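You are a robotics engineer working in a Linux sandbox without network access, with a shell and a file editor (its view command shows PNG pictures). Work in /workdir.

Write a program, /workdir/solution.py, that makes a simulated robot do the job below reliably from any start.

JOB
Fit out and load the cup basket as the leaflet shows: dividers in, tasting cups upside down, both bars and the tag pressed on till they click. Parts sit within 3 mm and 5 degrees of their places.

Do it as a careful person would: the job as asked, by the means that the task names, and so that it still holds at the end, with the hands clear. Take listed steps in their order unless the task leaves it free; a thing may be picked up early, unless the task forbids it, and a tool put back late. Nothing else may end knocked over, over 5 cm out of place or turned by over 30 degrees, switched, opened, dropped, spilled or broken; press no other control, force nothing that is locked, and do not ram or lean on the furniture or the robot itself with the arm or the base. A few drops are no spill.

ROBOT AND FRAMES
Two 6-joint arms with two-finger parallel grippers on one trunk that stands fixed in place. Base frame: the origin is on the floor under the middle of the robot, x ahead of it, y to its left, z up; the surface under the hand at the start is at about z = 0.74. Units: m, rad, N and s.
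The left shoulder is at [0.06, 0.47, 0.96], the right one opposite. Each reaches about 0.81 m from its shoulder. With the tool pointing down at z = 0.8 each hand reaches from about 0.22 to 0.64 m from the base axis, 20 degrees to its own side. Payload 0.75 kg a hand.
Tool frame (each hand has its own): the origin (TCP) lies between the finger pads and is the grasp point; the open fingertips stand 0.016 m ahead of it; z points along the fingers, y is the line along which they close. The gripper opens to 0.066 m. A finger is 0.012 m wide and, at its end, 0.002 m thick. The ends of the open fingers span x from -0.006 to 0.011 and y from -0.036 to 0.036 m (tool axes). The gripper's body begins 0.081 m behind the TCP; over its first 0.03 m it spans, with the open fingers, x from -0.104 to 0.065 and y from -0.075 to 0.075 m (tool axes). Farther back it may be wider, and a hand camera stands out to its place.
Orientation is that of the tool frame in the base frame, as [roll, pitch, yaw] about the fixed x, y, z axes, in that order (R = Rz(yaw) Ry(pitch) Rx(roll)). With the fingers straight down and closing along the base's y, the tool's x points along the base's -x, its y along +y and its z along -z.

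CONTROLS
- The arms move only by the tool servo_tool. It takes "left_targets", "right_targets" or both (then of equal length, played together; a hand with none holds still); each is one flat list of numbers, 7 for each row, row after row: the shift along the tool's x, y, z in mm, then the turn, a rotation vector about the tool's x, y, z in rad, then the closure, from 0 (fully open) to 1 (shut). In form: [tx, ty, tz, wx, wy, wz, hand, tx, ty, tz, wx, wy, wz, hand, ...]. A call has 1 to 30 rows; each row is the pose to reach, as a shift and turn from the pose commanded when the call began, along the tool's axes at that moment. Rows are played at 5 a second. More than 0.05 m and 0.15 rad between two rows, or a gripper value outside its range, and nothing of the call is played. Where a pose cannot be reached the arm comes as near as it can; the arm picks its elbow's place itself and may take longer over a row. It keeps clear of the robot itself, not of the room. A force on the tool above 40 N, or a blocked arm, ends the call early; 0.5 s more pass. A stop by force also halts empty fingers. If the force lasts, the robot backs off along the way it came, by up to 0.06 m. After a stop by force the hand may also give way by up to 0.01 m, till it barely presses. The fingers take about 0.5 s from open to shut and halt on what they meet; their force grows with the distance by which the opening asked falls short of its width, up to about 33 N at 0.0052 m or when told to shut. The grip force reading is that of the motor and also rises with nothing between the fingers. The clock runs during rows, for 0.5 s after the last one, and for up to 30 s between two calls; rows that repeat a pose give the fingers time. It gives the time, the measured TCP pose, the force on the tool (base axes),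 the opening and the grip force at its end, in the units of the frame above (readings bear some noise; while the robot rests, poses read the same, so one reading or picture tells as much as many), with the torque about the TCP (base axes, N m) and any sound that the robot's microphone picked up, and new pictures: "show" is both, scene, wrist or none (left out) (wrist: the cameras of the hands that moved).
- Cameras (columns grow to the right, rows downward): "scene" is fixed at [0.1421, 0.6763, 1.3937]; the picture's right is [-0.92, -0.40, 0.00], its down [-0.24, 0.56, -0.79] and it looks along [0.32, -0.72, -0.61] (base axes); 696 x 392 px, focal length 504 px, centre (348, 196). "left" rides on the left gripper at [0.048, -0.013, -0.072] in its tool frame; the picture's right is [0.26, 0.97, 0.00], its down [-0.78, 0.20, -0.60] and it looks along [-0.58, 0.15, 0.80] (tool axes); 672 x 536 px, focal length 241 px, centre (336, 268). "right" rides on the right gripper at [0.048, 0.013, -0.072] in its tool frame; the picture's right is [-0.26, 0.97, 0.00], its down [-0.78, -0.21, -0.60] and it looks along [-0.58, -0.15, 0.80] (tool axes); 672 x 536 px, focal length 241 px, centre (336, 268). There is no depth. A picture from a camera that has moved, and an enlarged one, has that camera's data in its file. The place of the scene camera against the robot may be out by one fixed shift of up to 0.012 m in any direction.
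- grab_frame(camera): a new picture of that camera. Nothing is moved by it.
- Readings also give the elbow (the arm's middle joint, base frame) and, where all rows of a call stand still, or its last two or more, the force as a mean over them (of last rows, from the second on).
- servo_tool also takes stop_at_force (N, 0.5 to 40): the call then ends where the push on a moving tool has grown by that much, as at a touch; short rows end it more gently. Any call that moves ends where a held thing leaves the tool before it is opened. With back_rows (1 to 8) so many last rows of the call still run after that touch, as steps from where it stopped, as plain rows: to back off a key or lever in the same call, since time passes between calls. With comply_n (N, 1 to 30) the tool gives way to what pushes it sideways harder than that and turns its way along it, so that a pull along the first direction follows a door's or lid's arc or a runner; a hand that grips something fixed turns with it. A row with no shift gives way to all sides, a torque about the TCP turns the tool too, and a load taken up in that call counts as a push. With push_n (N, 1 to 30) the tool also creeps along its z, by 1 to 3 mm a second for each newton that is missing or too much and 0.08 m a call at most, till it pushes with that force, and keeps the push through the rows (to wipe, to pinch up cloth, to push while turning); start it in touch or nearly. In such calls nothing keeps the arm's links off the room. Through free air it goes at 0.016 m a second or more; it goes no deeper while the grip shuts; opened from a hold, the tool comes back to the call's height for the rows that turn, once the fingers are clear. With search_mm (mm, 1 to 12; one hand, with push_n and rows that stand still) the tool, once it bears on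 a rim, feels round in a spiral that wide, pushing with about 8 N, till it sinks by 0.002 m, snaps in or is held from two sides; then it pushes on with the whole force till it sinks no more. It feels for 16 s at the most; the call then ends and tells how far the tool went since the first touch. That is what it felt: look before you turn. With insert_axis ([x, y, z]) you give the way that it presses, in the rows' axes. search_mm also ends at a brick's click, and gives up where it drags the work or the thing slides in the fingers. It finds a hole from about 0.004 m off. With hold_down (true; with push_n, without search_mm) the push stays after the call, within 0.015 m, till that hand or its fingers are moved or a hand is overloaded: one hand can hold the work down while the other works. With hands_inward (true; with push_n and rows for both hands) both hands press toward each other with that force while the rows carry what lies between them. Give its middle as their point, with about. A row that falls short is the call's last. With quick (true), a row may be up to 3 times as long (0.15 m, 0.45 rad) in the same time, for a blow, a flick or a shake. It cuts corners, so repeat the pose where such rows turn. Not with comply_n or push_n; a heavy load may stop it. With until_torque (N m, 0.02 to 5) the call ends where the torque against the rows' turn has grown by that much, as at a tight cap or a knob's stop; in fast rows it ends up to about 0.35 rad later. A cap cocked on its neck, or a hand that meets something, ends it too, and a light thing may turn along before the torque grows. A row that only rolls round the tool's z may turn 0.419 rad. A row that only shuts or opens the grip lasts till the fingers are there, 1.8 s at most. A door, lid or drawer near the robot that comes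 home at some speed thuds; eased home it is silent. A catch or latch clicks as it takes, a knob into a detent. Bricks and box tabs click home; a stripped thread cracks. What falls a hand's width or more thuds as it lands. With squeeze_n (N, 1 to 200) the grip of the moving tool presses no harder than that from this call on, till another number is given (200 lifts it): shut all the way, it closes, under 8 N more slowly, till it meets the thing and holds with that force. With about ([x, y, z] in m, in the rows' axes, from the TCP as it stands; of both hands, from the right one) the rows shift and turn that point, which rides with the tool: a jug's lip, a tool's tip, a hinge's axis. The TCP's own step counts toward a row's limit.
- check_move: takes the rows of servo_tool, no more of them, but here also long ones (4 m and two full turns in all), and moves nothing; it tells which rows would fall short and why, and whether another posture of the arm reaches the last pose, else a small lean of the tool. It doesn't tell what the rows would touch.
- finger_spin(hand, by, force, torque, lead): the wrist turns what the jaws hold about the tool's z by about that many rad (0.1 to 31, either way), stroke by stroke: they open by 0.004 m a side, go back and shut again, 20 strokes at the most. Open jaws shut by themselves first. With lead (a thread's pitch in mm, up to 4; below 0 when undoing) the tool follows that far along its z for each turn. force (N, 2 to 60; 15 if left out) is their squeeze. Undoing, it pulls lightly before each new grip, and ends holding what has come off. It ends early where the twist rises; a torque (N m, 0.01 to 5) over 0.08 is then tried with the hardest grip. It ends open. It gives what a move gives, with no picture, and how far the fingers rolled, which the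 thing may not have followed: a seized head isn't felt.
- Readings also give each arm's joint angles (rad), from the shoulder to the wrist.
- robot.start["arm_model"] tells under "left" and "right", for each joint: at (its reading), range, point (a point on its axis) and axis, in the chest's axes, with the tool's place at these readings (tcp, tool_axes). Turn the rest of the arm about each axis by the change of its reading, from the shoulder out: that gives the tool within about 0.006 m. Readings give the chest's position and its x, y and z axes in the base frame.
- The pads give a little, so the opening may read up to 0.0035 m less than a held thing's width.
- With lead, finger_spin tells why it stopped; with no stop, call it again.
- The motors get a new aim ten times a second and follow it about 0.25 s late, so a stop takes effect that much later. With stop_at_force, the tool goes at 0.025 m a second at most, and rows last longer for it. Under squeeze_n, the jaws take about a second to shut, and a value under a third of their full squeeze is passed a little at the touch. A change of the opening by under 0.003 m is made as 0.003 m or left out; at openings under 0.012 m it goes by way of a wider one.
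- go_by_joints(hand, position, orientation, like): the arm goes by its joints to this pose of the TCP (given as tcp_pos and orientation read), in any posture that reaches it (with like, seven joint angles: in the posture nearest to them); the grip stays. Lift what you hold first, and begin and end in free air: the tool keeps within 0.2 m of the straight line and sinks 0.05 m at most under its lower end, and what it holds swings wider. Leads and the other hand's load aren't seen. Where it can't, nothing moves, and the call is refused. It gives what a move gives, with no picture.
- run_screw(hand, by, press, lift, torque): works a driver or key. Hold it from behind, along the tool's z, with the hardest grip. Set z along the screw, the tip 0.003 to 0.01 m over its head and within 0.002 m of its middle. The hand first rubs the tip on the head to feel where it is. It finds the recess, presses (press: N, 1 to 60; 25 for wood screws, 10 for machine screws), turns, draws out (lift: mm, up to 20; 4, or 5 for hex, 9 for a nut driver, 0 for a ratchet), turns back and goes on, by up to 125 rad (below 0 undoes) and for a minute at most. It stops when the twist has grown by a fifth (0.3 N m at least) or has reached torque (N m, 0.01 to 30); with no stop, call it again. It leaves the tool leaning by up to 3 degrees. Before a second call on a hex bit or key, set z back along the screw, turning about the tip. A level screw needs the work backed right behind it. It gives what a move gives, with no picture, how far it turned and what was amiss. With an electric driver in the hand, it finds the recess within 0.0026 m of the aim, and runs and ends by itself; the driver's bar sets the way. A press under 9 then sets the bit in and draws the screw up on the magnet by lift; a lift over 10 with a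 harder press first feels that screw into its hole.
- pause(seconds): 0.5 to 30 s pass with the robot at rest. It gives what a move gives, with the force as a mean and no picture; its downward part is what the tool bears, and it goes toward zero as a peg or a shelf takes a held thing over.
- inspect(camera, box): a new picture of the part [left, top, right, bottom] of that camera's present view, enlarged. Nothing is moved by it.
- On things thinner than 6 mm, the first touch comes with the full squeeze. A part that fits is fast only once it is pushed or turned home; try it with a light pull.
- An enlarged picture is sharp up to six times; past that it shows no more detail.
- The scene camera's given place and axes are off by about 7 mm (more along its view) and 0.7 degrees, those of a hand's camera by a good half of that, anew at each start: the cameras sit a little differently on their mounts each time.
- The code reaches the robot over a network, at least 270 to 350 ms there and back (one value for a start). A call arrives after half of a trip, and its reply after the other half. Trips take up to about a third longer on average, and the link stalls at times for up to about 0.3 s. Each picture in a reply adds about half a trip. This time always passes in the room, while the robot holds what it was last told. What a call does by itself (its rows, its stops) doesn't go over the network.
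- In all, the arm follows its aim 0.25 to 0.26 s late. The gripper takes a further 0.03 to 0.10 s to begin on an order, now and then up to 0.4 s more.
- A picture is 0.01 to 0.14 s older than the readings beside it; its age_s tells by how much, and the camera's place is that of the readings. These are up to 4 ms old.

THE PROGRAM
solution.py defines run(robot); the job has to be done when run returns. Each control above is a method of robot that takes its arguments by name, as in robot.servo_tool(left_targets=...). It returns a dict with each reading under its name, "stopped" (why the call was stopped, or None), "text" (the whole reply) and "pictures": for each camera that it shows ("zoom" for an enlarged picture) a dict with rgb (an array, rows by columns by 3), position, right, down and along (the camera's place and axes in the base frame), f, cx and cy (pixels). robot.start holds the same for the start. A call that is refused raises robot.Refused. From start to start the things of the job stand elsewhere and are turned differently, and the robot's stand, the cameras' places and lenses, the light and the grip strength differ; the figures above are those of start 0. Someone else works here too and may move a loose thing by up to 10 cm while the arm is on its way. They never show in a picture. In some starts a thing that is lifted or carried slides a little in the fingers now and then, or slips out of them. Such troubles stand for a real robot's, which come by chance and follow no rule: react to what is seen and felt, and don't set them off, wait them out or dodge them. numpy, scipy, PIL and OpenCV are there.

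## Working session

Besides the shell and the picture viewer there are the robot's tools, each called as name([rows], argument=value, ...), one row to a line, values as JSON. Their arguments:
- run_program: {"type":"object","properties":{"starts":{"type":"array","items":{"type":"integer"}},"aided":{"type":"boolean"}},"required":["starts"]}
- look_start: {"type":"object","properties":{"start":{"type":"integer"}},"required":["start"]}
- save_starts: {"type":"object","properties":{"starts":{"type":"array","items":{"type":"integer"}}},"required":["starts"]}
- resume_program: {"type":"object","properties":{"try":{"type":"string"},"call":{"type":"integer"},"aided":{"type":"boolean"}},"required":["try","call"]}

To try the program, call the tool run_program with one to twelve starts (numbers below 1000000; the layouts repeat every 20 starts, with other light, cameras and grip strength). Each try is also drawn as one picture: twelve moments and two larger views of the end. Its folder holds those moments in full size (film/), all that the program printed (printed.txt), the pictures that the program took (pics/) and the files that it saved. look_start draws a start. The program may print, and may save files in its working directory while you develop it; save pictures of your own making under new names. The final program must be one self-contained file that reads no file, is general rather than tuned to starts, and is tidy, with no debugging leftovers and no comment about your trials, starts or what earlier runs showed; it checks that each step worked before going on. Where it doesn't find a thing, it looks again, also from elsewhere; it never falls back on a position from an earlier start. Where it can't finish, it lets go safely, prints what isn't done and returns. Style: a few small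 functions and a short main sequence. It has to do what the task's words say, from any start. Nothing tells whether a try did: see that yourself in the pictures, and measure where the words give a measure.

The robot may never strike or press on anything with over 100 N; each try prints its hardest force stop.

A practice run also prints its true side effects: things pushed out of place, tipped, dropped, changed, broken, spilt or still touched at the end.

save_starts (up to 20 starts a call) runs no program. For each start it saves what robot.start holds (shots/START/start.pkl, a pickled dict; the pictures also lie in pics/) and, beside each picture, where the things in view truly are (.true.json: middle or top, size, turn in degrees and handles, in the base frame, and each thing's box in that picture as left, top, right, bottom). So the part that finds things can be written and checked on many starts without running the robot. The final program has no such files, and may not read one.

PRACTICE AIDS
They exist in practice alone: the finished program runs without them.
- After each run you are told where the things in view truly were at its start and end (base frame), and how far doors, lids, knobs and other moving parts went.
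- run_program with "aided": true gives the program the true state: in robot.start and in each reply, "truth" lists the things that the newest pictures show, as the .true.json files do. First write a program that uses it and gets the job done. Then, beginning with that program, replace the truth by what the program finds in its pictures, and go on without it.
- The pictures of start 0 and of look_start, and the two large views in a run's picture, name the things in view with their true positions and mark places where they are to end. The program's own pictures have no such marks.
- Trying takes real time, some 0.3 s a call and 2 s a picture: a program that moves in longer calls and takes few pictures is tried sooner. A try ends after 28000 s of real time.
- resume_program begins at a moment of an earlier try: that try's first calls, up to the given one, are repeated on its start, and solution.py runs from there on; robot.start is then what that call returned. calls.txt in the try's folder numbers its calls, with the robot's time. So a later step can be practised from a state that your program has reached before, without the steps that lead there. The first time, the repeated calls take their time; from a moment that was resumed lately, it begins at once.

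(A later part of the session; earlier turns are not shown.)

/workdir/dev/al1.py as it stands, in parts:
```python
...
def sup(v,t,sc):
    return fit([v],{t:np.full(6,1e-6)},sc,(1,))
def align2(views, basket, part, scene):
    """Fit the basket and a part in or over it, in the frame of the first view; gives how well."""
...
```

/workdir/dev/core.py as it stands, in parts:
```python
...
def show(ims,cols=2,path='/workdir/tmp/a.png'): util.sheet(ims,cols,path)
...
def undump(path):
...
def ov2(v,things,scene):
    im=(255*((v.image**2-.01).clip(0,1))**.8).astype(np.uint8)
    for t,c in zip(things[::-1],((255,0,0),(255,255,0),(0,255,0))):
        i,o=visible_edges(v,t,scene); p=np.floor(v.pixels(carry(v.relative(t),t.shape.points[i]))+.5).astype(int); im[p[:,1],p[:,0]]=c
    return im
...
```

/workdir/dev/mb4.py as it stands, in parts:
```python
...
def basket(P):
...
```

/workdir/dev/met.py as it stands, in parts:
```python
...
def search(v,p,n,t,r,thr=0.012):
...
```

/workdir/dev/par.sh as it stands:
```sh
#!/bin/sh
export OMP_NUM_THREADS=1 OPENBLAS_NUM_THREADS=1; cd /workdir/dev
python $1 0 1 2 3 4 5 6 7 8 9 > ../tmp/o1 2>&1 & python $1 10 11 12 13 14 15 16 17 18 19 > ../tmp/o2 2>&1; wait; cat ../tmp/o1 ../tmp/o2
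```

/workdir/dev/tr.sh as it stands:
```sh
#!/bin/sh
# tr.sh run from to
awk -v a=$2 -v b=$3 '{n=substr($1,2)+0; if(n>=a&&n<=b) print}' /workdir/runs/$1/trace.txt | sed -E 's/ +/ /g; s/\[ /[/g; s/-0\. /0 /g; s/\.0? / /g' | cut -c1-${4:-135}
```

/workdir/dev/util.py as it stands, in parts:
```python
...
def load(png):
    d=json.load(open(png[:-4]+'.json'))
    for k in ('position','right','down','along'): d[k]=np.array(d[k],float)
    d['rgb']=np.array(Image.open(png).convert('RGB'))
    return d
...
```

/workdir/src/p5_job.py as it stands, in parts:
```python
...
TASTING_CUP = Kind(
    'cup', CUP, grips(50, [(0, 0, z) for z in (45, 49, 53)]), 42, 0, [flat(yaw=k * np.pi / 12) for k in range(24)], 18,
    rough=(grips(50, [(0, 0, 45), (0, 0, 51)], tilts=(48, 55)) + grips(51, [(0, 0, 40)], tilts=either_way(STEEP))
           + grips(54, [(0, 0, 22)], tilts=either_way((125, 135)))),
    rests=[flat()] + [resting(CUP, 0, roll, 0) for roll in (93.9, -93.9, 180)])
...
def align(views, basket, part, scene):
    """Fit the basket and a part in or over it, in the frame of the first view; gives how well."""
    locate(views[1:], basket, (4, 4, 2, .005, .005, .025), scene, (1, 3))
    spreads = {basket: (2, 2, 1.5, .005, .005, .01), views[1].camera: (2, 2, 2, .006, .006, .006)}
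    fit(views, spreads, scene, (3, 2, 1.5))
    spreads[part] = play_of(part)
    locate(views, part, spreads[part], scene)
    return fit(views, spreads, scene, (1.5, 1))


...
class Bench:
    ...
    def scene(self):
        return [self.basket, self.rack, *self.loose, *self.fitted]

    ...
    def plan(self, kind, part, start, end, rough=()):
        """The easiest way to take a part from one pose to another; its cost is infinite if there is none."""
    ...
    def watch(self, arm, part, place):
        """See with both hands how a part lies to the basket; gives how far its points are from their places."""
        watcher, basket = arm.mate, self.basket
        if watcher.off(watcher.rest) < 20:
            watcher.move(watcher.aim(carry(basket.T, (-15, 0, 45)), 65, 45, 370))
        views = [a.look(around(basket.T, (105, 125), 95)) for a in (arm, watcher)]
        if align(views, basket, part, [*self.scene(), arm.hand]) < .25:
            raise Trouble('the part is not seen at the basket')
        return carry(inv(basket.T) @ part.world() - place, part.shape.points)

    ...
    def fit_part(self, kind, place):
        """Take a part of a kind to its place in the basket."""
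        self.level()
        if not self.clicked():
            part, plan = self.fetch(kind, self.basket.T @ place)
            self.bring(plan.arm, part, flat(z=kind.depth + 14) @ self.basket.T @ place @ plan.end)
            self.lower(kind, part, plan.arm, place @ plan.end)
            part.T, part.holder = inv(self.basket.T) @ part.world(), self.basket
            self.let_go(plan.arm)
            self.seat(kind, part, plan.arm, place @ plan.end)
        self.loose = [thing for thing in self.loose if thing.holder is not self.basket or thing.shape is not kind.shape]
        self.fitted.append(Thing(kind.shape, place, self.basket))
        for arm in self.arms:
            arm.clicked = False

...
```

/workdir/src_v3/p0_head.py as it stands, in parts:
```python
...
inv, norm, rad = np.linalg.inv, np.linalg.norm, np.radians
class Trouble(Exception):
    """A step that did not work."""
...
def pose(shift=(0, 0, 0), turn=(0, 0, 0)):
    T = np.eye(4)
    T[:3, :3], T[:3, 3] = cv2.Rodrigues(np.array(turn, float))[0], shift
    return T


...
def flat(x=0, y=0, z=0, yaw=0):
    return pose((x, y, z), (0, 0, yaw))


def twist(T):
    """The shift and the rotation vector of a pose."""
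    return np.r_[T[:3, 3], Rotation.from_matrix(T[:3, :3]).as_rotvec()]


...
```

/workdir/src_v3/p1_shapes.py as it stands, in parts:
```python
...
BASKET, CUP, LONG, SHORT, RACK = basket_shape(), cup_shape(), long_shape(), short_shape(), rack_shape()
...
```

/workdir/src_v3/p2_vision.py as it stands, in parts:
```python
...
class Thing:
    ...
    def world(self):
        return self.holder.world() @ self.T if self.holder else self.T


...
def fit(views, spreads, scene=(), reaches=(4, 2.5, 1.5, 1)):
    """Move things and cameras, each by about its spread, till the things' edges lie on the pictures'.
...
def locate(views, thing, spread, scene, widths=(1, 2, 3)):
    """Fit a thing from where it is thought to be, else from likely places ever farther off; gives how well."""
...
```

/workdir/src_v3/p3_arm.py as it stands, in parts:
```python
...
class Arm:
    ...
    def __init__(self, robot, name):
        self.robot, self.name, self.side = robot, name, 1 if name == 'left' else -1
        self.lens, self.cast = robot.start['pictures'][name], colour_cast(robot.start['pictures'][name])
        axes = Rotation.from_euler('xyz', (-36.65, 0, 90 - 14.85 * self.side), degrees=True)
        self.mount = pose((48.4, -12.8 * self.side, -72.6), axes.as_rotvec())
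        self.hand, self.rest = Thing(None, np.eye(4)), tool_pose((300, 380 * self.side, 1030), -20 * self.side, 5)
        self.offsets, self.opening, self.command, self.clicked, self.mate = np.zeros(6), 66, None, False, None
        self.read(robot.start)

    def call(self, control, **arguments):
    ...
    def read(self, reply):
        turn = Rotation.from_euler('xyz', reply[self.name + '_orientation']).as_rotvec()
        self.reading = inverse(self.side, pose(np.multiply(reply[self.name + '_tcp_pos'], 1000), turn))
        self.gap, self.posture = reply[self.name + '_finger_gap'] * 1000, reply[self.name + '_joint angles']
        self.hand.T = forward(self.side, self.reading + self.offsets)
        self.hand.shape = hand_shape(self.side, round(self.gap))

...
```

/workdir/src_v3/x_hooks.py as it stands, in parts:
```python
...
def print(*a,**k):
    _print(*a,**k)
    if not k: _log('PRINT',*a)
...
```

```bash
cd /workdir; sleep 60; python - <<'E'
import pickle,numpy as np
np.set_printoptions(suppress=True,linewidth=200,precision=1)
A=np.array(sum((pickle.load(open(f'tmp/al_{s}.pkl','rb')) for s in(64,70)),[]),float)
print(len(A))
for s in range(64,76):
    a=A[A[:,0]==s]; c=a[(a[:,-2]>0)&(a[:,-1]>0)]
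    print(s,'own basket min/median',a[:,2].min(),np.median(a[:,2]),'->',a[:,9].min(),np.median(a[:,9]),' cup z',c[:,8]-8,c[:,15]-8)
d=np.linalg.norm(A[:,6:9]-A[:,13:16],axis=1)
for r in A[(d>1)&(A[:,0]!=69)]: print(r[:16])
E
```

```text
586
64 own basket min/median 47.0 69.0 -> 36.0 69.0  cup z [0.  0.3 0.1 0.6 0.4 0.5] [0.  0.3 0.  0.6 0.4 0.5]
65 own basket min/median 32.0 76.0 -> 53.0 77.0  cup z [ 0.1  0.2 -0.   0.3  0.1  0.4] [ 0.1  0.2 -0.   0.3  0.1  0.4]
66 own basket min/median 12.0 70.0 -> 38.0 69.0  cup z [0.1 0.1 0.4 0.8 0.7 0.9] [0.1 0.1 0.4 0.8 0.7 0.9]
67 own basket min/median 0.0 72.0 -> 0.0 72.0  cup z [ 0.2  0.3 -0.1  0.3  0.2  0.4] [ 0.2  0.3 -0.1  0.2  0.2  0.4]
68 own basket min/median 12.0 71.5 -> 25.0 70.0  cup z [ 0.2  0.2 -0.1  0.5  0.3  0.6] [ 0.1  0.2 -0.1  0.4  0.4  0.6]
69 own basket min/median 25.0 61.0 -> 38.0 73.0  cup z [ 0.   0.1 -0.2  1.6  0.4 -1.9  0.1  6.7  0.8] [ 0.   0.1 -0.2  0.3  0.3 -1.9  0.2  0.6  0.6]
70 own basket min/median 44.0 68.0 -> 37.0 67.0  cup z [ 0.1  0.2 -0.   0.5  0.5  0.6] [ 0.1  0.2 -0.1  0.5  0.5  0.6]
71 own basket min/median 53.0 74.0 -> 53.0 74.0  cup z [0.1 0.3 0.  0.5 0.4 0.7] [ 0.1  0.3 -0.   0.5  0.5  0.7]
72 own basket min/median 71.0 77.0 -> 71.0 77.0  cup z [] []
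73 own basket min/median 34.0 71.0 -> 48.0 71.0  cup z [ 0.1  0.2 -0.1  0.5  0.5  1.3] [ 0.1  0.2 -0.2  0.6  0.5  0.8]
74 own basket min/median 12.0 69.0 -> 25.0 68.0  cup z [0.2 0.5 0.2 0.6 0.4 0.7] [0.2 0.4 0.1 0.6 0.4 0.6]
75 own basket min/median 45.0 71.0 -> 46.0 71.0  cup z [ 0.2  0.2 -0.   0.4  0.1  0.4] [ 0.2  0.2 -0.   0.4  0.2  0.4]
[ 65.  227.   56.   67.   45.   78.   34.4  -2.   65.7  79.   67.   85.   90.   35.9  -0.5  65. ]
[ 65.  344.   32.   71.   97.   52.   33.8   2.4  96.   79.   71.   94.   94.   35.4   1.1  94.2]
[ 66.  366.   46.   74.   98.  100.  -36.9  -0.6  76.4  49.   72.   80.   99.  -36.8  -1.5  76. ]
[ 66.  371.   42.   73.   22.   93.  -36.5   0.4  73.1  43.   73.   29.   89.  -36.2  -0.5  72.5]
[ 66.  408.   50.   67.   74.   80.   36.    3.8  98.   50.   67.  100.   80.   37.1   4.1  96.6]
[ 68.  397.   12.   73.   88.   85.   35.9   0.3  75.3  25.   73.   70.   77.   36.5   1.   74.5]
[ 70.  386.   48.   73.   44.   63.  -37.2   2.7  77.8  37.   74.   33.   86.  -36.7   0.8  76.4]
[ 70.  389.   50.   73.   80.   75.  -37.4   3.4  77.   45.   74.   11.   92.  -37.1   2.6  76.3]
[ 70.  392.   44.   74.   44.   99.  -36.8   2.4  75.8  46.   74.   25.   96.  -35.7   2.6  73.6]
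[ 72.  174.   71.   78.   23.   48.   -0.9  26.1  28.6  71.   77.   79.   78.    0.5  27.   27.9]
[ 73.  296.   48.   64.   96.   65.  -37.9  72.7  42.7  62.   71.   97.   87.  -36.4  73.3  41.7]
[ 73.  332.   34.   73.   93.   61.   36.1  73.7   8.   65.   72.   95.   78.   36.3  72.1   8.2]
[ 73.  343.   36.   74.   93.    9.   34.6  74.3   7.6  67.   73.   94.   83.   37.5  71.1   8.4]
[ 73.  348.   72.   69.   74.   61.   38.1  70.3   9.3  71.   69.   61.   62.   34.3  72.8   8.8]
[ 74.  302.   65.   69.   92.   90.  -35.6   0.3  75.   64.   70.   92.   80.  -35.1   0.5  74. ]
[ 74.  343.   36.   74.   50.   90.   36.1  -1.3  94.1  68.   74.   95.   92.   34.4  -3.1  95.5]
```

```bash
cd /workdir/dev; python - <<'E'
from al1 import *
ims=[]
for s,n in((70,392),(73,348)):
    views,(b,p,sc),k=undump(f'/workdir/runs/035_start{s}/v{n}_align.pkl'); align2(views,b,p,sc)
    ims+= [ov2(v,[b,p],sc) for v in views]
show(ims)
E
../dev/tr.sh 035_start73 326 350 | grep miss;  ../dev/tr.sh 035_start70 380 410 | grep miss
```

```text
[326] miss [-0.2 -0.8 34 -0.3 -0.1 -0.1] held CUP
[332] miss [0.1 1.7 0 -0.6 -0.1 0.1] held CUP
[339] miss [-0.1 -1.9 0.2 -0.6 -0.7 0.1] held CUP
[343] miss [-1.4 2.3 -0.4 -0.3 -1.2 0.7] held CUP
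[348] miss [2.1 -1.7 1.3 -2 -1.7 0.6] FREE CUP
[383] miss [-1.3 1.9 5 -0.1 -0.5 0.3] held BAR
[386] miss [-1.2 2.7 6.1 0.7 -0.3 0.8] held BAR
[389] miss [-1.4 3.4 5.3 0.1 -0.3 0.3] held BAR
[392] miss [-0.8 2.4 4.1 -0.2 0.1 0.2] held BAR
[397] miss [-0.3 1 1.7 0.1 0.1 -0.1] FREE BAR
```

View /workdir/tmp/a.png

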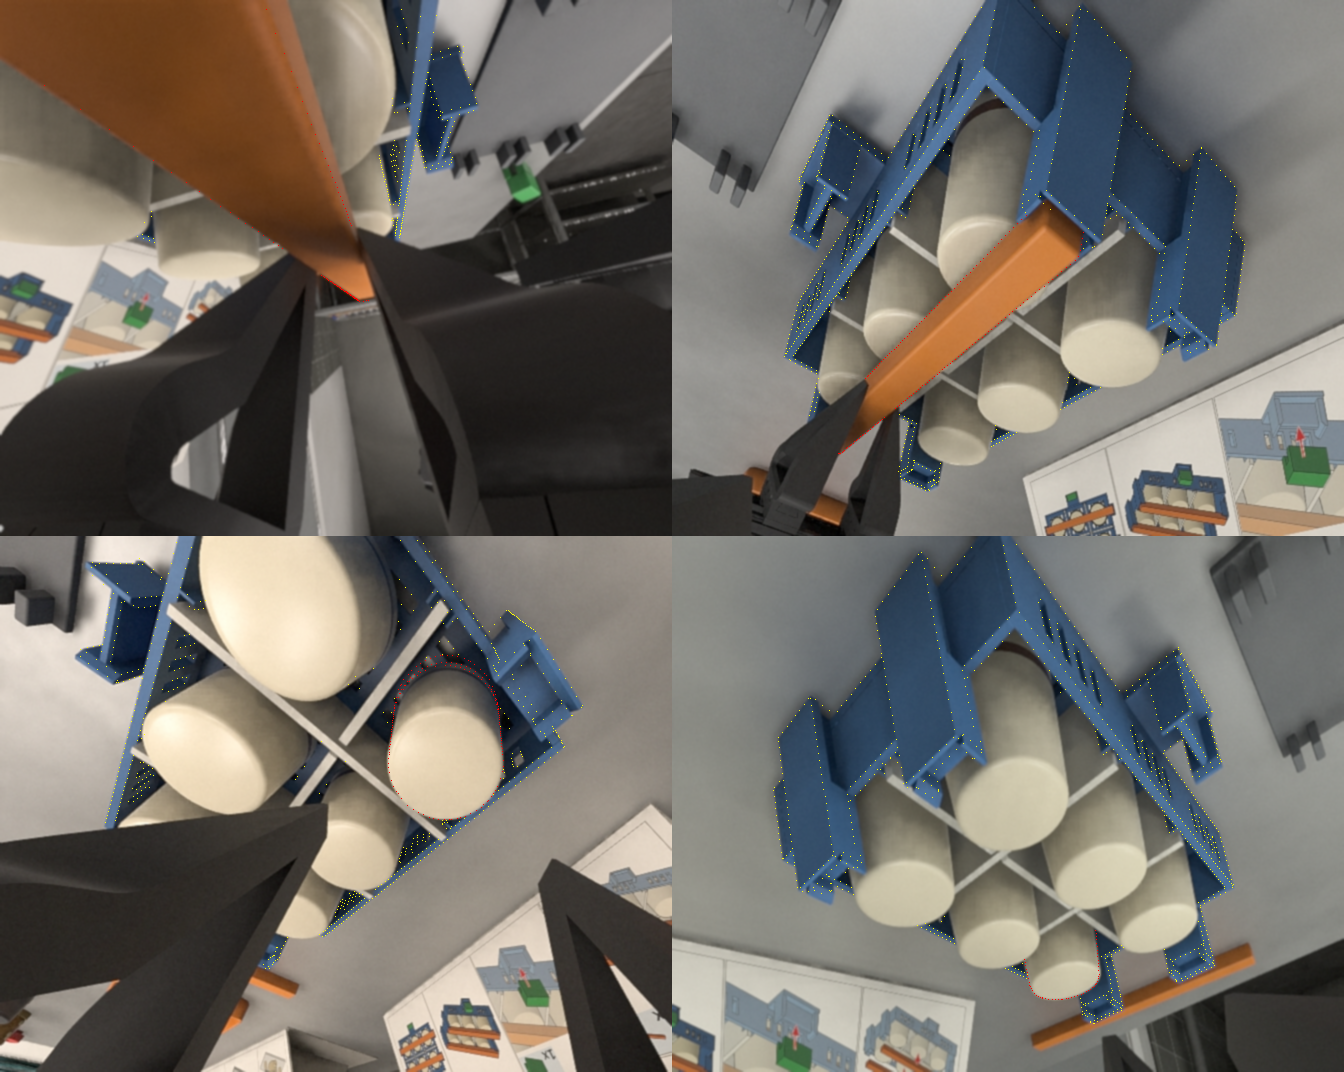

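```bash
cd /workdir/dev; cat > al3.py <<'E'
from al1 import *
out=[]
for s in sys.argv[1:]:
  bias={}
  for f in sorted(glob.glob(f'/workdir/runs/035_start{s}/v*_align.pkl')):
    views,(b,p,sc),k=undump(f); side=views[1].camera.T[1,3]>b.T[1,3]; B=bias.get(side,np.eye(4))
    if p.holder is b and p.shape is CUP: p.T=flat(36*np.sign(p.T[0,3]),72*round(p.T[1,3]/72),8)
    start=views[1].camera.T=views[1].camera.T@B
    r=align(views,b,p,sc); M=inv(b.T)@p.world()
    d=twist(inv(start)@views[1].camera.T); bias[side]=B@pose(d[:3]/2,d[3:]/2)
    out.append([round(100*sup(v,x,sc)) for x in(b,p) for v in views]+list(M[:3,3]))
pickle.dump(out,open(f'/workdir/tmp/am_{sys.argv[1]}.pkl','wb'))
E
export OMP_NUM_THREADS=1 OPENBLAS_NUM_THREADS=1; (python al3.py 64 65 66 67 68 69 & python al3.py 70 71 72 73 74 75; wait); cd ..; cat > dev/al4.py <<'E'
import pickle,numpy as np
np.set_printoptions(suppress=True,linewidth=200,precision=1)
A=np.array(sum((pickle.load(open(f'tmp/al_{s}.pkl','rb')) for s in(64,70)),[]),float)
B=np.array(sum((pickle.load(open(f'tmp/am_{s}.pkl','rb')) for s in(64,70)),[]),float)
S=np.c_[A[:,2:6].sum(1),A[:,9:13].sum(1),B[:,:4].sum(1)]; print(S.mean(0), (S<S.max(1,keepdims=True)-25).sum(0))
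for a,b,s in zip(A,B,S):
    if s[2]<s.max()-25: print(a[:16],b)
c=(A[:,-2]>0)&(A[:,-1]>0); print(np.sort(B[c,6]-8)[[0,1,2,-3,-2,-1]])
E
python dev/al4.py
```

```text
[308.  312.2 312.5] [45  9  7]
[ 65.  227.   56.   67.   45.   78.   34.4  -2.   65.7  79.   67.   85.   90.   35.9  -0.5  65. ] [55.  63.  85.  34.  33.7 -0.9 64.8]
[ 66.  405.   12.   67.  100.   80.   35.2   0.3  90.   38.   68.   99.   79.   34.8  -0.2  90.5] [12.  67.  99.  78.  35.  -0.1 90.2]
[ 69.  102.   72.   81.   94.   76.    1.4 -37.   65.5  73.   81.   94.   76.    1.5 -36.9  65.3] [ 46.   80.   70.   52.    0.5 -37.4  65.6]
[ 69.  472.   42.   69.   92.   38.   40.3  70.1  14.7  75.   70.   95.   98.   38.7  69.7   8.6] [76.  71.  66.  80.  37.3 71.1  8.4]
[ 69.  539.   75.   74.   95.   60.  -37.7   1.3  97.1  74.   73.   99.   77.  -37.6   1.6  96.8] [ 75.   74.   97.   47.  -37.8   1.1  97.3]
[ 71.  283.   69.   75.   94.   84.  -35.6  70.6  42.3  68.   75.   94.   84.  -35.7  70.5  42.4] [ 44.   68.   94.   60.  -36.9  70.1  43. ]
[ 74.  233.   69.   75.   90.   91.  -36.7  71.2  64.5  68.   74.   90.   91.  -36.7  71.2  64.5] [ 36.   74.   42.   79.  -37.7  69.3  65.5]
[-0.2 -0.2 -0.1  0.8  0.9  0.9]
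```

```bash
cd /workdir; python - <<'E'
s=open('src/p5_job.py').read()
s=s.replace('''    spreads = {basket: (2, 2, 1.5, .005, .005, .01), views[1].camera: (2, 2, 2, .006, .006, .006)}
    fit(views, spreads, scene, (3, 2, 1.5))
''','''    watched, camera = basket.T, views[1].camera
    spreads = {basket: (2, 2, 1.5, .005, .005, .01), camera: (2, 2, 2, .006, .006, .006)}
    if locate(views[:1], basket, (3, 3, 3, .008, .008, .008), scene, (1,)) > .55:
        camera.T = basket.T @ inv(watched) @ camera.T
    else:
        basket.T = watched
        fit(views, spreads, scene, (3, 2, 1.5))
''')
s=s.replace('''        if align(views, basket, part, [*self.scene(), arm.hand]) < .25:
            raise Trouble('the part is not seen at the basket')
''','''        before = views[1].camera.T = views[1].camera.T @ watcher.bias
        if align(views, basket, part, [*self.scene(), arm.hand]) < .25:
            raise Trouble('the part is not seen at the basket')
        watcher.bias = watcher.bias @ pose(*twist(inv(before) @ views[1].camera.T).reshape(2, 3) / 2)
''')
s=s.replace('''            part.T, part.holder = inv(self.basket.T) @ part.world(), self.basket
''','''            part.T, part.holder = inv(self.basket.T) @ part.world(), self.basket
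            if kind is TASTING_CUP:
                part.T = place @ plan.end
''')
open('src/p5_job.py','w').write(s)
s=open('src/p3_arm.py').read()
s=s.replace('''self.clicked, self.mate = np.zeros(6), 66, None, False, None
''','''self.clicked, self.mate = np.zeros(6), 66, None, False, None
        self.bias = np.eye(4)  # of its camera against the other hand's, when it watches
''')
open('src/p3_arm.py','w').write(s)
E
cd dev; export OMP_NUM_THREADS=1 OPENBLAS_NUM_THREADS=1; (python al3.py 64 65 66 67 68 69 & python al3.py 70 71 72 73 74 75; wait); cd ..; python dev/al4.py
```

```text
[308.  312.2 312.8] [45  8  4]
[ 66.  405.   12.   67.  100.   80.   35.2   0.3  90.   38.   68.   99.   79.   34.8  -0.2  90.5] [  0.   67.  100.   79.   35.   -0.1  90.2]
[ 69.  472.   42.   69.   92.   38.   40.3  70.1  14.7  75.   70.   95.   98.   38.7  69.7   8.6] [75.  71.  66.  78.  37.3 71.1  8.5]
[ 72.  174.   71.   78.   23.   48.   -0.9  26.1  28.6  71.   77.   79.   78.    0.5  27.   27.9] [71.  78.  18.  49.  -1.3 25.9 28.6]
[ 73.  389.   41.   73.  100.   89.   34.5  -4.9  94.3  48.   73.  100.   91.   34.1  -5.3  94.6] [54.  74.  73.  74.  33.4 -6.3 95.3]
[-0.2 -0.2 -0.1  0.8  0.9  0.9]
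```

```bash
cd /workdir; python - <<'E'
s=open('src/p5_job.py').read()
s=s.replace('''            if kind is TASTING_CUP:
                part.T = place @ plan.end
''','')
open('src/p5_job.py','w').write(s)
E
dev/b.sh; dev/par.sh t8.py | sed -E 's/.*(cL?R?[0-9]+:[0-9]+ b)/\1/' | cut -c1-120;  K=b dev/par.sh t11.py | cut -c1-100 | grep -E "no|not"
```

```text
cL16:3 bR32/-40:5 bL22/-38:7 tL10:1 1
cL10:3 bL32/-91:16 bL10/-35:2 bL22/-38:5 tL10:1 2
cL16:4 bR37/-41:5 bL10/-85:9 tL10:1 1
cL10:1 bL42/-43:10 bL10/-35:2 tL10:0 1
cL27:5 bR22/-38:4 bL10:0 bL42/-43:7 tL10:1 2
cL16:4 bR22/-38:4 bL16/-86:9 tL10:1 1
cL27:5 bR10/-85:9 bL10:0 bL42/-43:8 tL10:1 2
cL32:7 bR16/-36:2 bL10:0 bL42/-43:10 tR27:3 2
cL16:5 bR32/-40:4 bL10:0 bL37/-41:7 tL10:1 2
cL10:3 bR16/-86:8 bL16/-36:7 tL0:1 tL10:0 1
cL32:7 bR10:0 bR42/-43:7 bL10:0 bL42/-43:12 tL16:2 2
cL16:4 bR16/-72:7 bL10/-85:10 tL10:1 1
cL16:4 bR27/-39:4 bL32/-40:7 tL10:1 1
cL16:3 bR32/-40:5 bL22/-38:6 tL10:1 1
cL27:5 bR27/-39:4 bL10:1 bL42/-43:7 tL10:1 2
cL27:5 bR32/-40:7 bL22/-88:10 tL10:1 1
cL10:2 bR42/-43:10 bL25/-41:8 bL16/-36:3 tL0:1 tL10:1 1
cL16:4 bR32/-40:4 bL27/-39:6 tL0:1 tL10:0 1
cL16:3 bR32/-40:5 bL10:1 bL32/-40:5 tL10:1 1
cL16:5 bR27/-39:4 bL10:1 bL37/-41:7 tL10:1 2
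```

run_program(starts=[76,77,78,79,80,81,82,83,84,85,86,87])

```text
start 76: the program ran to its end; ended at 947 s after 432 calls; force stops 0; side effects: none; picture: runs/036_start76/film.png
truly, at the start (base frame, m): 
truly, at the end (base frame, m): long divider middle [0.515, 0.12, 0.769], turned -90.0 degrees; short divider middle [0.515, 0.084, 0.769], turned 0.0 degrees; short divider middle [0.515, 0.156, 0.769], turned 0.0 degrees; tasting cup middle [0.55, 0.192, 0.779], turned 73.0 degrees; tasting cup middle [0.479, 0.192, 0.779], turned 148.0 degrees; tasting cup middle [0.551, 0.12, 0.779], turned 82.0 degrees; tasting cup middle [0.55, 0.048, 0.779], turned 86.0 degrees; tasting cup middle [0.478, 0.12, 0.779], turned 42.0 degrees; tasting cup middle [0.48, 0.048, 0.779], turned 168.0 degrees; hold-down bar middle [0.479, 0.12, 0.82], turned -90.0 degrees; hold-down bar middle [0.551, 0.12, 0.82], turned -90.0 degrees; colour tag middle [0.419, 0.12, 0.774], turned 90.0 degrees; filter cover middle [0.34, -0.47, 0.767], turned -86.0 degrees; orange scrap tray middle [0.51, -0.34, 0.755], turned -90.0 degrees; clogged mesh sleeve middle [0.34, -0.64, 0.776], turned 90.0 degrees; filter body middle [0.49, -0.54, 0.781], turned -90.0 degrees
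Trouble: stopped in row 8 (left hand): the held thing left the tool; the commanded pose is now the measured one
Done.
cpu 52

start 77: the program ran to its end; ended at 1012 s after 474 calls; force stops 0; side effects: none; picture: runs/036_start77/film.png
truly, at the start (base frame, m): 
truly, at the end (base frame, m): long divider middle [0.525, 0.042, 0.769], turned -89.0 degrees; short divider middle [0.526, 0.006, 0.769], turned -179.0 degrees; short divider middle [0.524, 0.077, 0.769], turned 1.0 degrees; tasting cup middle [0.561, 0.115, 0.779], turned 73.0 degrees; tasting cup middle [0.489, 0.113, 0.779], turned -164.0 degrees; tasting cup middle [0.561, 0.042, 0.779], turned 134.0 degrees; tasting cup middle [0.489, 0.041, 0.779], turned 103.0 degrees; tasting cup middle [0.562, -0.03, 0.779], turned 124.0 degrees; tasting cup middle [0.491, -0.031, 0.779], turned 148.0 degrees; hold-down bar middle [0.489, 0.041, 0.82], turned -89.0 degrees; hold-down bar middle [0.561, 0.042, 0.82], turned -89.0 degrees; colour tag middle [0.429, 0.041, 0.774], turned 90.0 degrees; filter cover middle [0.39, -0.57, 0.767], turned -86.0 degrees; orange scrap tray middle [0.56, -0.44, 0.755], turned -90.0 degrees; divider stand middle [0.354, 0.093, 0.749], turned -94.0 degrees; filter body middle [0.54, -0.64, 0.781], turned -90.0 degrees
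Trouble: the bar is no longer where it was
Done.
cpu 62

start 78: the program ran to its end; ended at 950 s after 445 calls; force stops 0; side effects: none; picture: runs/036_start78/film.png
truly, at the start (base frame, m): 
truly, at the end (base frame, m): long divider middle [0.524, 0.059, 0.769], turned -88.0 degrees; short divider middle [0.525, 0.022, 0.769], turned 2.0 degrees; short divider middle [0.523, 0.095, 0.769], turned 2.0 degrees; tasting cup middle [0.558, 0.131, 0.779], turned 72.0 degrees; tasting cup middle [0.485, 0.13, 0.779], turned -179.0 degrees; tasting cup middle [0.56, 0.061, 0.779], turned 68.0 degrees; tasting cup middle [0.488, 0.058, 0.779], turned 121.0 degrees; tasting cup middle [0.563, -0.011, 0.779], turned 104.0 degrees; tasting cup middle [0.491, -0.015, 0.779], turned 135.0 degrees; hold-down bar middle [0.488, 0.058, 0.82], turned 92.0 degrees; hold-down bar middle [0.56, 0.06, 0.82], turned -88.0 degrees; colour tag middle [0.428, 0.055, 0.774], turned 92.0 degrees; filter cover middle [0.39, -0.52, 0.767], turned -86.0 degrees; orange scrap tray middle [0.56, -0.39, 0.755], turned -90.0 degrees; clogged mesh sleeve middle [0.39, -0.69, 0.776], turned 90.0 degrees; divider stand middle [0.351, 0.079, 0.749], turned -94.0 degrees
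Done.
cpu 61

start 79: the program ran to its end; ended at 876 s after 431 calls; force stops 0; side effects: none; picture: runs/036_start79/film.png
truly, at the start (base frame, m): 
truly, at the end (base frame, m): long divider middle [0.515, 0.02, 0.769], turned -90.0 degrees; short divider middle [0.516, -0.016, 0.769], turned -180.0 degrees; short divider middle [0.515, 0.056, 0.769], turned 0.0 degrees; tasting cup middle [0.552, 0.092, 0.779], turned 72.0 degrees; tasting cup middle [0.48, 0.092, 0.779], turned 60.0 degrees; tasting cup middle [0.551, 0.019, 0.779], turned 89.0 degrees; tasting cup middle [0.478, 0.019, 0.779], turned 174.0 degrees; tasting cup middle [0.552, -0.053, 0.779], turned 102.0 degrees; tasting cup middle [0.477, -0.053, 0.779], turned 108.0 degrees; hold-down bar middle [0.479, 0.02, 0.82], turned 90.0 degrees; hold-down bar middle [0.551, 0.02, 0.82], turned -90.0 degrees; colour tag middle [0.419, 0.02, 0.774], turned 90.0 degrees; filter cover middle [0.34, -0.57, 0.767], turned -86.0 degrees; orange scrap tray middle [0.51, -0.44, 0.755], turned -90.0 degrees; filter body middle [0.49, -0.64, 0.781], turned -90.0 degrees; clogged mesh sleeve middle [0.34, -0.74, 0.776], turned 90.0 degrees
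Done.
cpu 62

start 80: the program ran to its end; ended at 895 s after 430 calls; force stops 0; side effects: none; picture: runs/036_start80/film.png
truly, at the start (base frame, m): 
truly, at the end (base frame, m): long divider middle [0.514, 0.044, 0.769], turned -89.0 degrees; short divider middle [0.515, 0.008, 0.769], turned 1.0 degrees; short divider middle [0.513, 0.08, 0.769], turned 1.0 degrees; tasting cup middle [0.547, 0.117, 0.779], turned 78.0 degrees; tasting cup middle [0.476, 0.115, 0.779], turned 162.0 degrees; tasting cup middle [0.55, 0.045, 0.779], turned 77.0 degrees; tasting cup middle [0.551, -0.028, 0.779], turned 76.0 degrees; tasting cup middle [0.478, 0.043, 0.779], turned 129.0 degrees; tasting cup middle [0.48, -0.028, 0.779], turned 133.0 degrees; hold-down bar middle [0.477, 0.043, 0.82], turned 91.0 degrees; hold-down bar middle [0.549, 0.045, 0.82], turned 91.0 degrees; colour tag middle [0.417, 0.042, 0.774], turned 92.0 degrees; filter cover middle [0.39, -0.57, 0.767], turned -86.0 degrees; orange scrap tray middle [0.56, -0.44, 0.755], turned -90.0 degrees; divider stand middle [0.347, 0.056, 0.749], turned -82.0 degrees
Done.
cpu 52

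start 81: the program ran to its end; ended at 1074 s after 493 calls; force stops 0; side effects: none; picture: runs/036_start81/film.png
truly, at the start (base frame, m): 
truly, at the end (base frame, m): long divider middle [0.527, 0.088, 0.769], turned -88.0 degrees; short divider middle [0.529, 0.051, 0.769], turned 2.0 degrees; short divider middle [0.525, 0.123, 0.769], turned 2.0 degrees; tasting cup middle [0.561, 0.161, 0.779], turned 47.0 degrees; tasting cup middle [0.487, 0.159, 0.779], turned 165.0 degrees; tasting cup middle [0.564, 0.089, 0.779], turned 80.0 degrees; tasting cup middle [0.491, 0.086, 0.779], turned 137.0 degrees; tasting cup middle [0.566, 0.017, 0.779], turned 96.0 degrees; tasting cup middle [0.493, 0.015, 0.779], turned 109.0 degrees; hold-down bar middle [0.491, 0.086, 0.82], turned -88.0 degrees; hold-down bar middle [0.563, 0.089, 0.82], turned -88.0 degrees; colour tag middle [0.431, 0.084, 0.774], turned 92.0 degrees; filter cover middle [0.39, -0.47, 0.767], turned -86.0 degrees; clogged mesh sleeve middle [0.39, -0.64, 0.776], turned 90.0 degrees; orange scrap tray middle [0.56, -0.34, 0.755], turned -90.0 degrees; filter body middle [0.54, -0.54, 0.781], turned -90.0 degrees
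Trouble: stopped in row 6 (left hand): the held thing left the tool; the commanded pose is now the measured one
Trouble: stopped in row 5 (left hand): the held thing left the tool; the commanded pose is now the measured one
Done.
cpu 63

start 82: the program ran to its end; ended at 1061 s after 514 calls; force stops 0; side effects: none; picture: runs/036_start82/film.png
truly, at the start (base frame, m): 
truly, at the end (base frame, m): long divider middle [0.528, 0.059, 0.769], turned -88.0 degrees; short divider middle [0.53, 0.023, 0.769], turned 2.0 degrees; short divider middle [0.526, 0.095, 0.769], turned 2.0 degrees; tasting cup middle [0.562, 0.132, 0.779], turned 0.0 degrees; tasting cup middle [0.488, 0.13, 0.779], turned -156.0 degrees; tasting cup middle [0.563, 0.06, 0.779], turned 74.0 degrees; tasting cup middle [0.492, 0.058, 0.779], turned 119.0 degrees; tasting cup middle [0.566, -0.009, 0.779], turned 101.0 degrees; tasting cup middle [0.495, -0.016, 0.779], turned 139.0 degrees; hold-down bar middle [0.492, 0.058, 0.82], turned 92.0 degrees; hold-down bar middle [0.564, 0.061, 0.82], turned -88.0 degrees; colour tag middle [0.432, 0.056, 0.774], turned -88.0 degrees; filter cover middle [0.39, -0.52, 0.767], turned -86.0 degrees; orange scrap tray middle [0.56, -0.39, 0.755], turned -90.0 degrees; clogged mesh sleeve middle [0.39, -0.69, 0.776], turned 90.0 degrees; divider stand middle [0.354, 0.088, 0.749], turned -80.0 degrees
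Trouble: stopped in row 7 (left hand): the held thing left the tool; the commanded pose is now the measured one
Done.
cpu 71

start 83: the program ran to its end; ended at 880 s after 410 calls; force stops 0; side effects: none; picture: runs/036_start83/film.png
truly, at the start (base frame, m): 
truly, at the end (base frame, m): long divider middle [0.515, 0.17, 0.769], turned -90.0 degrees; short divider middle [0.516, 0.134, 0.769], turned 0.0 degrees; short divider middle [0.515, 0.206, 0.769], turned 0.0 degrees; tasting cup middle [0.551, 0.242, 0.779], turned 135.0 degrees; tasting cup middle [0.479, 0.242, 0.779], turned 146.0 degrees; tasting cup middle [0.552, 0.169, 0.779], turned 104.0 degrees; tasting cup middle [0.48, 0.17, 0.779], turned 118.0 degrees; tasting cup middle [0.552, 0.099, 0.779], turned 91.0 degrees; tasting cup middle [0.479, 0.098, 0.779], turned 74.0 degrees; hold-down bar middle [0.479, 0.17, 0.82], turned 90.0 degrees; hold-down bar middle [0.551, 0.17, 0.82], turned 90.0 degrees; colour tag middle [0.419, 0.17, 0.774], turned 90.0 degrees; filter cover middle [0.34, -0.42, 0.767], turned -86.0 degrees; divider stand middle [0.309, 0.22, 0.749], turned -90.0 degrees; clogged mesh sleeve middle [0.34, -0.59, 0.776], turned 90.0 degrees; filter body middle [0.49, -0.49, 0.781], turned -90.0 degrees
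Trouble: the bar is no longer where it was
Done.
cpu 51

start 84: the program ran to its end; ended at 959 s after 457 calls; force stops 0; side effects: none; picture: runs/036_start84/film.png
truly, at the start (base frame, m): 
truly, at the end (base frame, m): long divider middle [0.515, 0.02, 0.769], turned -90.0 degrees; short divider middle [0.515, -0.016, 0.769], turned -180.0 degrees; short divider middle [0.515, 0.056, 0.769], turned 0.0 degrees; tasting cup middle [0.55, 0.091, 0.779], turned -14.0 degrees; tasting cup middle [0.48, 0.093, 0.779], turned 58.0 degrees; tasting cup middle [0.551, 0.02, 0.779], turned 40.0 degrees; tasting cup middle [0.48, 0.02, 0.779], turned 168.0 degrees; tasting cup middle [0.55, -0.054, 0.779], turned 98.0 degrees; tasting cup middle [0.48, -0.052, 0.779], turned 133.0 degrees; hold-down bar middle [0.479, 0.02, 0.82], turned -90.0 degrees; hold-down bar middle [0.551, 0.02, 0.82], turned -90.0 degrees; colour tag middle [0.419, 0.02, 0.774], turned 90.0 degrees; filter cover middle [0.34, -0.57, 0.767], turned -86.0 degrees; orange scrap tray middle [0.51, -0.44, 0.755], turned -90.0 degrees; filter body middle [0.49, -0.64, 0.781], turned -90.0 degrees; clogged mesh sleeve middle [0.34, -0.74, 0.776], turned 90.0 degrees
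Trouble: the bar is no longer where it was
Done.
cpu 54

start 85: the program ran to its end; ended at 928 s after 443 calls; force stops 0; side effects: none; picture: runs/036_start85/film.png
truly, at the start (base frame, m): 
truly, at the end (base frame, m): long divider middle [0.515, 0.021, 0.769], turned -90.0 degrees; short divider middle [0.514, -0.015, 0.769], turned 180.0 degrees; short divider middle [0.515, 0.057, 0.769], turned 0.0 degrees; tasting cup middle [0.55, 0.094, 0.779], turned 127.0 degrees; tasting cup middle [0.478, 0.092, 0.779], turned 157.0 degrees; tasting cup middle [0.551, 0.022, 0.779], turned 64.0 degrees; tasting cup middle [0.478, 0.021, 0.779], turned 137.0 degrees; tasting cup middle [0.551, -0.052, 0.779], turned 150.0 degrees; tasting cup middle [0.479, -0.052, 0.779], turned 98.0 degrees; hold-down bar middle [0.479, 0.021, 0.82], turned -90.0 degrees; hold-down bar middle [0.551, 0.021, 0.82], turned -90.0 degrees; colour tag middle [0.419, 0.02, 0.774], turned 90.0 degrees; filter cover middle [0.34, -0.57, 0.767], turned -86.0 degrees; orange scrap tray middle [0.51, -0.44, 0.755], turned -90.0 degrees; filter body middle [0.49, -0.64, 0.781], turned -90.0 degrees; clogged mesh sleeve middle [0.34, -0.74, 0.776], turned 90.0 degrees
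Trouble: stopped in row 4 (right hand): the held thing left the tool; the commanded pose is now the measured one
Done.
cpu 57

start 86: the program ran to its end; ended at 1179 s after 520 calls; force stops 0; side effects: none; picture: runs/036_start86/film.png
truly, at the start (base frame, m): 
truly, at the end (base frame, m): long divider middle [0.533, 0.041, 0.769], turned -90.0 degrees; short divider middle [0.533, 0.005, 0.769], turned 0.0 degrees; short divider middle [0.533, 0.077, 0.769], turned 0.0 degrees; tasting cup middle [0.57, 0.114, 0.779], turned 72.0 degrees; tasting cup middle [0.498, 0.113, 0.779], turned 158.0 degrees; tasting cup middle [0.569, 0.042, 0.779], turned 75.0 degrees; tasting cup middle [0.498, 0.04, 0.779], turned 101.0 degrees; tasting cup middle [0.568, -0.032, 0.779], turned 71.0 degrees; tasting cup middle [0.497, -0.031, 0.779], turned 153.0 degrees; hold-down bar middle [0.497, 0.041, 0.82], turned 90.0 degrees; hold-down bar middle [0.569, 0.041, 0.82], turned -90.0 degrees; colour tag middle [0.437, 0.041, 0.774], turned -90.0 degrees; filter cover middle [0.39, -0.57, 0.767], turned -86.0 degrees; orange scrap tray middle [0.56, -0.44, 0.755], turned -90.0 degrees; filter body middle [0.54, -0.64, 0.781], turned -90.0 degrees; clogged mesh sleeve middle [0.39, -0.74, 0.776], turned 90.0 degrees
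Trouble: the long divider is no longer where it was
Done.
cpu 65

start 87: the program ran to its end; ended at 927 s after 450 calls; force stops 0; side effects: none; picture: runs/036_start87/film.png
truly, at the start (base frame, m): 
truly, at the end (base frame, m): long divider middle [0.517, -0.029, 0.769], turned -91.0 degrees; short divider middle [0.516, -0.066, 0.769], turned 180.0 degrees; short divider middle [0.517, 0.006, 0.769], turned 0.0 degrees; tasting cup middle [0.554, 0.043, 0.779], turned 88.0 degrees; tasting cup middle [0.48, 0.043, 0.779], turned 49.0 degrees; tasting cup middle [0.553, -0.031, 0.779], turned 128.0 degrees; tasting cup middle [0.481, -0.03, 0.779], turned 93.0 degrees; tasting cup middle [0.552, -0.103, 0.779], turned 138.0 degrees; tasting cup middle [0.48, -0.101, 0.779], turned 17.0 degrees; hold-down bar middle [0.481, -0.029, 0.82], turned -90.0 degrees; hold-down bar middle [0.553, -0.03, 0.82], turned -91.0 degrees; colour tag middle [0.421, -0.029, 0.774], turned -90.0 degrees; filter cover middle [0.34, -0.62, 0.767], turned -86.0 degrees; orange scrap tray middle [0.51, -0.49, 0.755], turned -90.0 degrees
Trouble: the cup is no longer where it was
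Done.
cpu 59
```

```bash
cd /workdir; rm -rf src_v4; cp -r src src_v4; cat > dev/cups.py <<'E'
import re,glob,sys,numpy as np
np.set_printoptions(suppress=True,linewidth=200,precision=1)
R=[]
for f in sorted(glob.glob(f'/workdir/runs/{sys.argv[1]}_*/trace.txt')):
    seq=[]
    for l in open(f):
        if 'STEP' in l: seq=[]
        if 'miss' in l and 'CUP' in l:
            v=np.array(re.search(r'miss \[(.*)\]',l).group(1).split(),float)
            if 'FREE' in l: R.append((f[18:26],l.split(']')[0][1:],[s for s in seq if s[2]<10],v))
            else: seq.append(v)
n=np.array([np.hypot(*r[3][:2]) for r in R]); print(len(R),np.percentile(n,[50,75,90,95,100]), 'sinkings',np.bincount([len(r[2]) for r in R]))
print('release shift',np.percentile([np.hypot(*(r[3]-r[2][-1])[:2]) for r in R],[50,75,90,100]),'first',np.percentile([np.hypot(*r[2][0][:2]) for r in R],[50,75,90,100]))
for r,k in zip(R,n):
    if k>1.7: print(r[0],r[1],*[s[:3] for s in r[2]],'->',r[3][:3])
E
python dev/cups.py 036; for s in 76 81 82 85; do grep -B3 -A6 "PRINT Trouble: stopped" runs/036_start$s/trace.txt | grep -E "take|survey|fallen|put_down" | sed -E 's/ +/ /g' | cut -c1-150; done
```

```text
72 [0.9 1.2 1.5 1.7 2.3] sinkings [ 0 56 11  5]
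release shift [0.5 1.  1.5 2.1] first [1.1 1.7 2.5 4.2]
start76/ 254 [ 1.2 -1.   0.1] -> [ 1.2 -1.7  0.8]
start79/ 157 [2.4 1.2 0.1] [2.3 1.6 0.2] [-1.5 -1.1  0.8] -> [-1.6 -1.   0.3]
start79/ 318 [ 1.7 -0.2  0.1] -> [1.7 0.1 1. ]
start82/ 231 [ 0.3 -2.6  0.2] [-0.1  0.3  0.5] -> [0.2 2.3 0.2]
start83/ 228 [ 1.1 -1.4  0. ] -> [ 1.1 -1.3  0.6]
[151] take cup [456.1 -62.1] left up [0. 0. 1.] tilt 27 g -3 w 50 cost 5.5 gap 48.6
[174] survey B [509.9 120. 740.9] edge 240 RACK[318 152] CUP[425 -21] CUP[469 310] CUP[311 -55] CUP[342 311] CUP[563 316] BAR[385 387] BAR[ 473 -210] 
[181] take cup [313.2 -53. ] left up [0. 0. 1.] tilt 27 g -3 w 50 cost 3.1 gap 49.0
[242] take cup [635.3 328. ] left up [0. 0. 1.] tilt 22 g -2 w 50 cost 2.9 gap 50.0
[265] survey B [527.5 83.4 740.5] edge 295 RACK[351 98] CUP[398 348] CUP[529 332] CUP[621 328] BAR[686 152] BAR[612 421] TAG[312 250]
[273] take cup [621.7 328.4] left up [0. 0. 1.] tilt 22 g -2 w 50 cost 2.9 gap 50.0
[301] take cup [530.1 331.9] left up [0. 0. 1.] tilt 10 g 1 w 50 cost 1.5 gap 50.2
[324] survey B [527.2 83.5 740.5] edge 295 RACK[351 98] CUP[397 347] CUP[535 340] BAR[686 152] BAR[611 421] TAG[312 250]
[331] take cup [533.5 340.3] left up [0. 0. 1.] tilt 10 g 1 w 50 cost 1.5 gap 49.8
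[329] take cup [390.6 281.1] left up [0. 0. 1.] tilt 16 g -0 w 50 cost 3.4 gap 49.3
[352] survey B [528.4 58.6 741.5] edge 295 RACK[354 87] CUP[441 250] BAR[518 366] BAR[ 525 -225] TAG[322 248]
[359] take cup [439.8 250.1] left up [0. 0. 1.] tilt 16 g -0 w 50 cost 3.4 gap 50.0
[187] take cup [ 302.8 -175.2] right up [0. 0. 1.] tilt 27 g -3 w 50 cost 2.7 gap 48.6
[210] survey B [510.3 22.5 740.5] edge 240 RACK[311 16] CUP[473 223] CUP[302 202] CUP[ 301 -180] CUP[582 203] BAR[ 473 -239] BAR[471 282] TAG[358 335]
[216] take cup [ 303.3 -182.5] right up [0. 0. 1.] tilt 27 g -3 w 50 cost 2.7 gap 48.6
```

```bash
cd /workdir; grep -h -B1 -A1 "fallen" runs/03[56]_*/trace.txt | sed -E 's/ +/ /g' | grep -v "^--" | cut -c1-60 | paste - - - | head -30; grep -h refind runs/03[56]_*/trace.txt | awk '{print int($3/10)*10}' | sort -n | uniq -c | tr '\n' ' '; grep -h "stop:" runs/03[56]_*/trace.txt | grep -v "heard: snap" | cut -c1-150;  grep -h press_home runs/03[56]_*/trace.txt | cut -d' ' -f2- | sort | uniq -c
```

```text
[214] refind 59 59 [0.4 0.3 0. 0. 0. 0. ]	[214] fallen False [0. 0. 1.]	[216] refind 55 55 [-0.1 0.1 0. 0. 0. 0. ]
[50] refind 58 58 [-0.9 0.6 0. 0. 0. -0. ]	[50] fallen False [0. 0. 1.]	[52] refind 59 59 [ 0. -0.6 0. 0. 0. 0. ]
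[155] refind 58 58 [-2.3 -1.7 0. 0. 0. 0. ]	[155] fallen False [0. 0. 1.]	[157] refind 58 58 [-0.4 -0.3 0. 0. 0. 0. ]
[149] refind 50 50 [ 1.4 -2.1 0. 0. 0. 0. ]	[149] fallen False [0. 0. 1.]	[151] refind 57 57 [-0.3 1.1 0. 0. 0. 0. ]
[178] refind 53 53 [ 2.1 -1.5 0. 0. 0. 0. ]	[178] fallen False [0. 0. 1.]	[180] refind 64 64 [-1.3 0.6 0. 0. 0. 0. ]
[50] refind 54 54 [-0.4 -0.3 0. 0. 0. -0. ]	[50] fallen False [0. 0. 1.]	[52] refind 58 58 [ 0. -0.2 0. 0. 0. 0. ]
[266] refind 55 55 [-1.4 0.4 0. 0. 0. 0. ]	[266] fallen False [0. 0. 1.]	[268] refind 74 74 [1.6 0.9 0. 0. 0. 0. ]
      7 0       5 20       1 30       6 40      25 50      66 60     160 70     231 80     145 90      39 100 [152] stop: stopped in row 8 (left hand): the held thing left the tool; the comman  [-4.6, 5.0, -1.3]
[243] stop: stopped in row 6 (left hand): the held thing left the tool; the comman  [-2.5, 0.7, 0.4]
[302] stop: stopped in row 5 (left hand): the held thing left the tool; the comman  [-1.1, 0.8, -0.1]
[330] stop: stopped in row 7 (left hand): the held thing left the tool; the comman  [0.0, 0.8, -2.6]
[188] stop: stopped in row 4 (right hand): the held thing left the tool; the comma  [-0.2, 0.5, 0.8]
      5 press_home 22 clicks False
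     64 press_home 22 clicks True
      5 press_home 27 clicks True
```

```bash
cd /workdir; dev/tr.sh 036_start86 30 130 110 | grep -vE "align|miss"; for s in 76 77 78 79 80 81 82 83 84 85 86 87; do grep survey runs/036_start$s/trace.txt | sed -E 's/ +/ /g' | grep -oE "RACK\[[^]]*\]" | tr '\n' ' '; echo; done | paste - - -
```

```text
[37] survey B [569.8 23.6 741.1] edge 298 RACK[397 60] CUP[538 225] CUP[438 -149] CUP[426 214] CUP[573 -168] C
[40] refind 73 73 [-0.2 0.1 0 0 0 0.3]
[42] refind 85 85 [0.4 -0.7 0 0 0 0 ]
[44] take long divider [397.7 59.3] left up [0 0 1.] tilt 10 g 1 w 4 cost 0.6 gap 2.8
[50] refind 72 72 [0.2 0.3 0 0 0 0.1]
[52] refind 76 76 [-0.2 -0.1 0 0 0 0 ]
[54] take basket [569.9 23.8] left up [0 0 1.] tilt 16 g 60 w 4 cost 3.1 gap 3.6
[71] survey B [536.9 44.5 741.1] edge 298 RACK[376 44] CUP[425 212] CUP[438 -151] CUP[346 -122] CUP[537 224] C
[71] STEP 0 cpu 16
[74] refind 29 29 [-0.3 -6 0 0 0 -0.3]
[74] take long divider [376.2 43.3] left up [0 0 1.] tilt 16 g -66 w 4 cost 4.2 gap 65.5
[74] PRINT Trouble: the long divider is no longer where it was
[90] survey B [536.9 44.2 741.1] edge 298 RACK[375 43] CUP[424 213] CUP[437 -151] CUP[346 -121] CUP[536 225] C
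[93] refind 45 45 [5.4 -13.8 0 0 0 -0.8]
[95] refind 51 51 [0.3 0.2 0 0 0 0 ]
[97] take long divider [381.4 29.4] left up [0 0 1.] tilt 10 g 1 w 4 cost 0.6 gap 3.1
[114] survey B [537.3 44.2 741.1] edge 298 RACK[382 43] CUP[425 213] CUP[438 -150] CUP[347 -121] CUP[537 224] 
[114] STEP 0 cpu 26
[117] refind 67 67 [-7 -19.1 0 0 0 0.4]
[119] refind 74 74 [0.3 -0.6 0 0 0 0.1]
[121] take long divider [382.4 9.4] left up [0 0 1.] tilt 10 g -65 w 4 cost 8.2 gap 2.8
RACK[319 152] RACK[318 152] 	RACK[358 90] RACK[352 90] RACK[350 90] 	RACK[388 79] RACK[352 79] 
RACK[324 20] 	RACK[364 60] RACK[352 59] 	RACK[378 99] RACK[353 98] RACK[351 98] RACK[351 98] 
RACK[370 89] RACK[354 86] RACK[354 87] 	RACK[308 220] RACK[309 221] 	RACK[343 -6] RACK[342 -6] 
RACK[311 16] RACK[311 16] 	RACK[397 60] RACK[376 44] RACK[375 43] RACK[382 43] 	RACK[341 -24] RACK[339 -24] 
```

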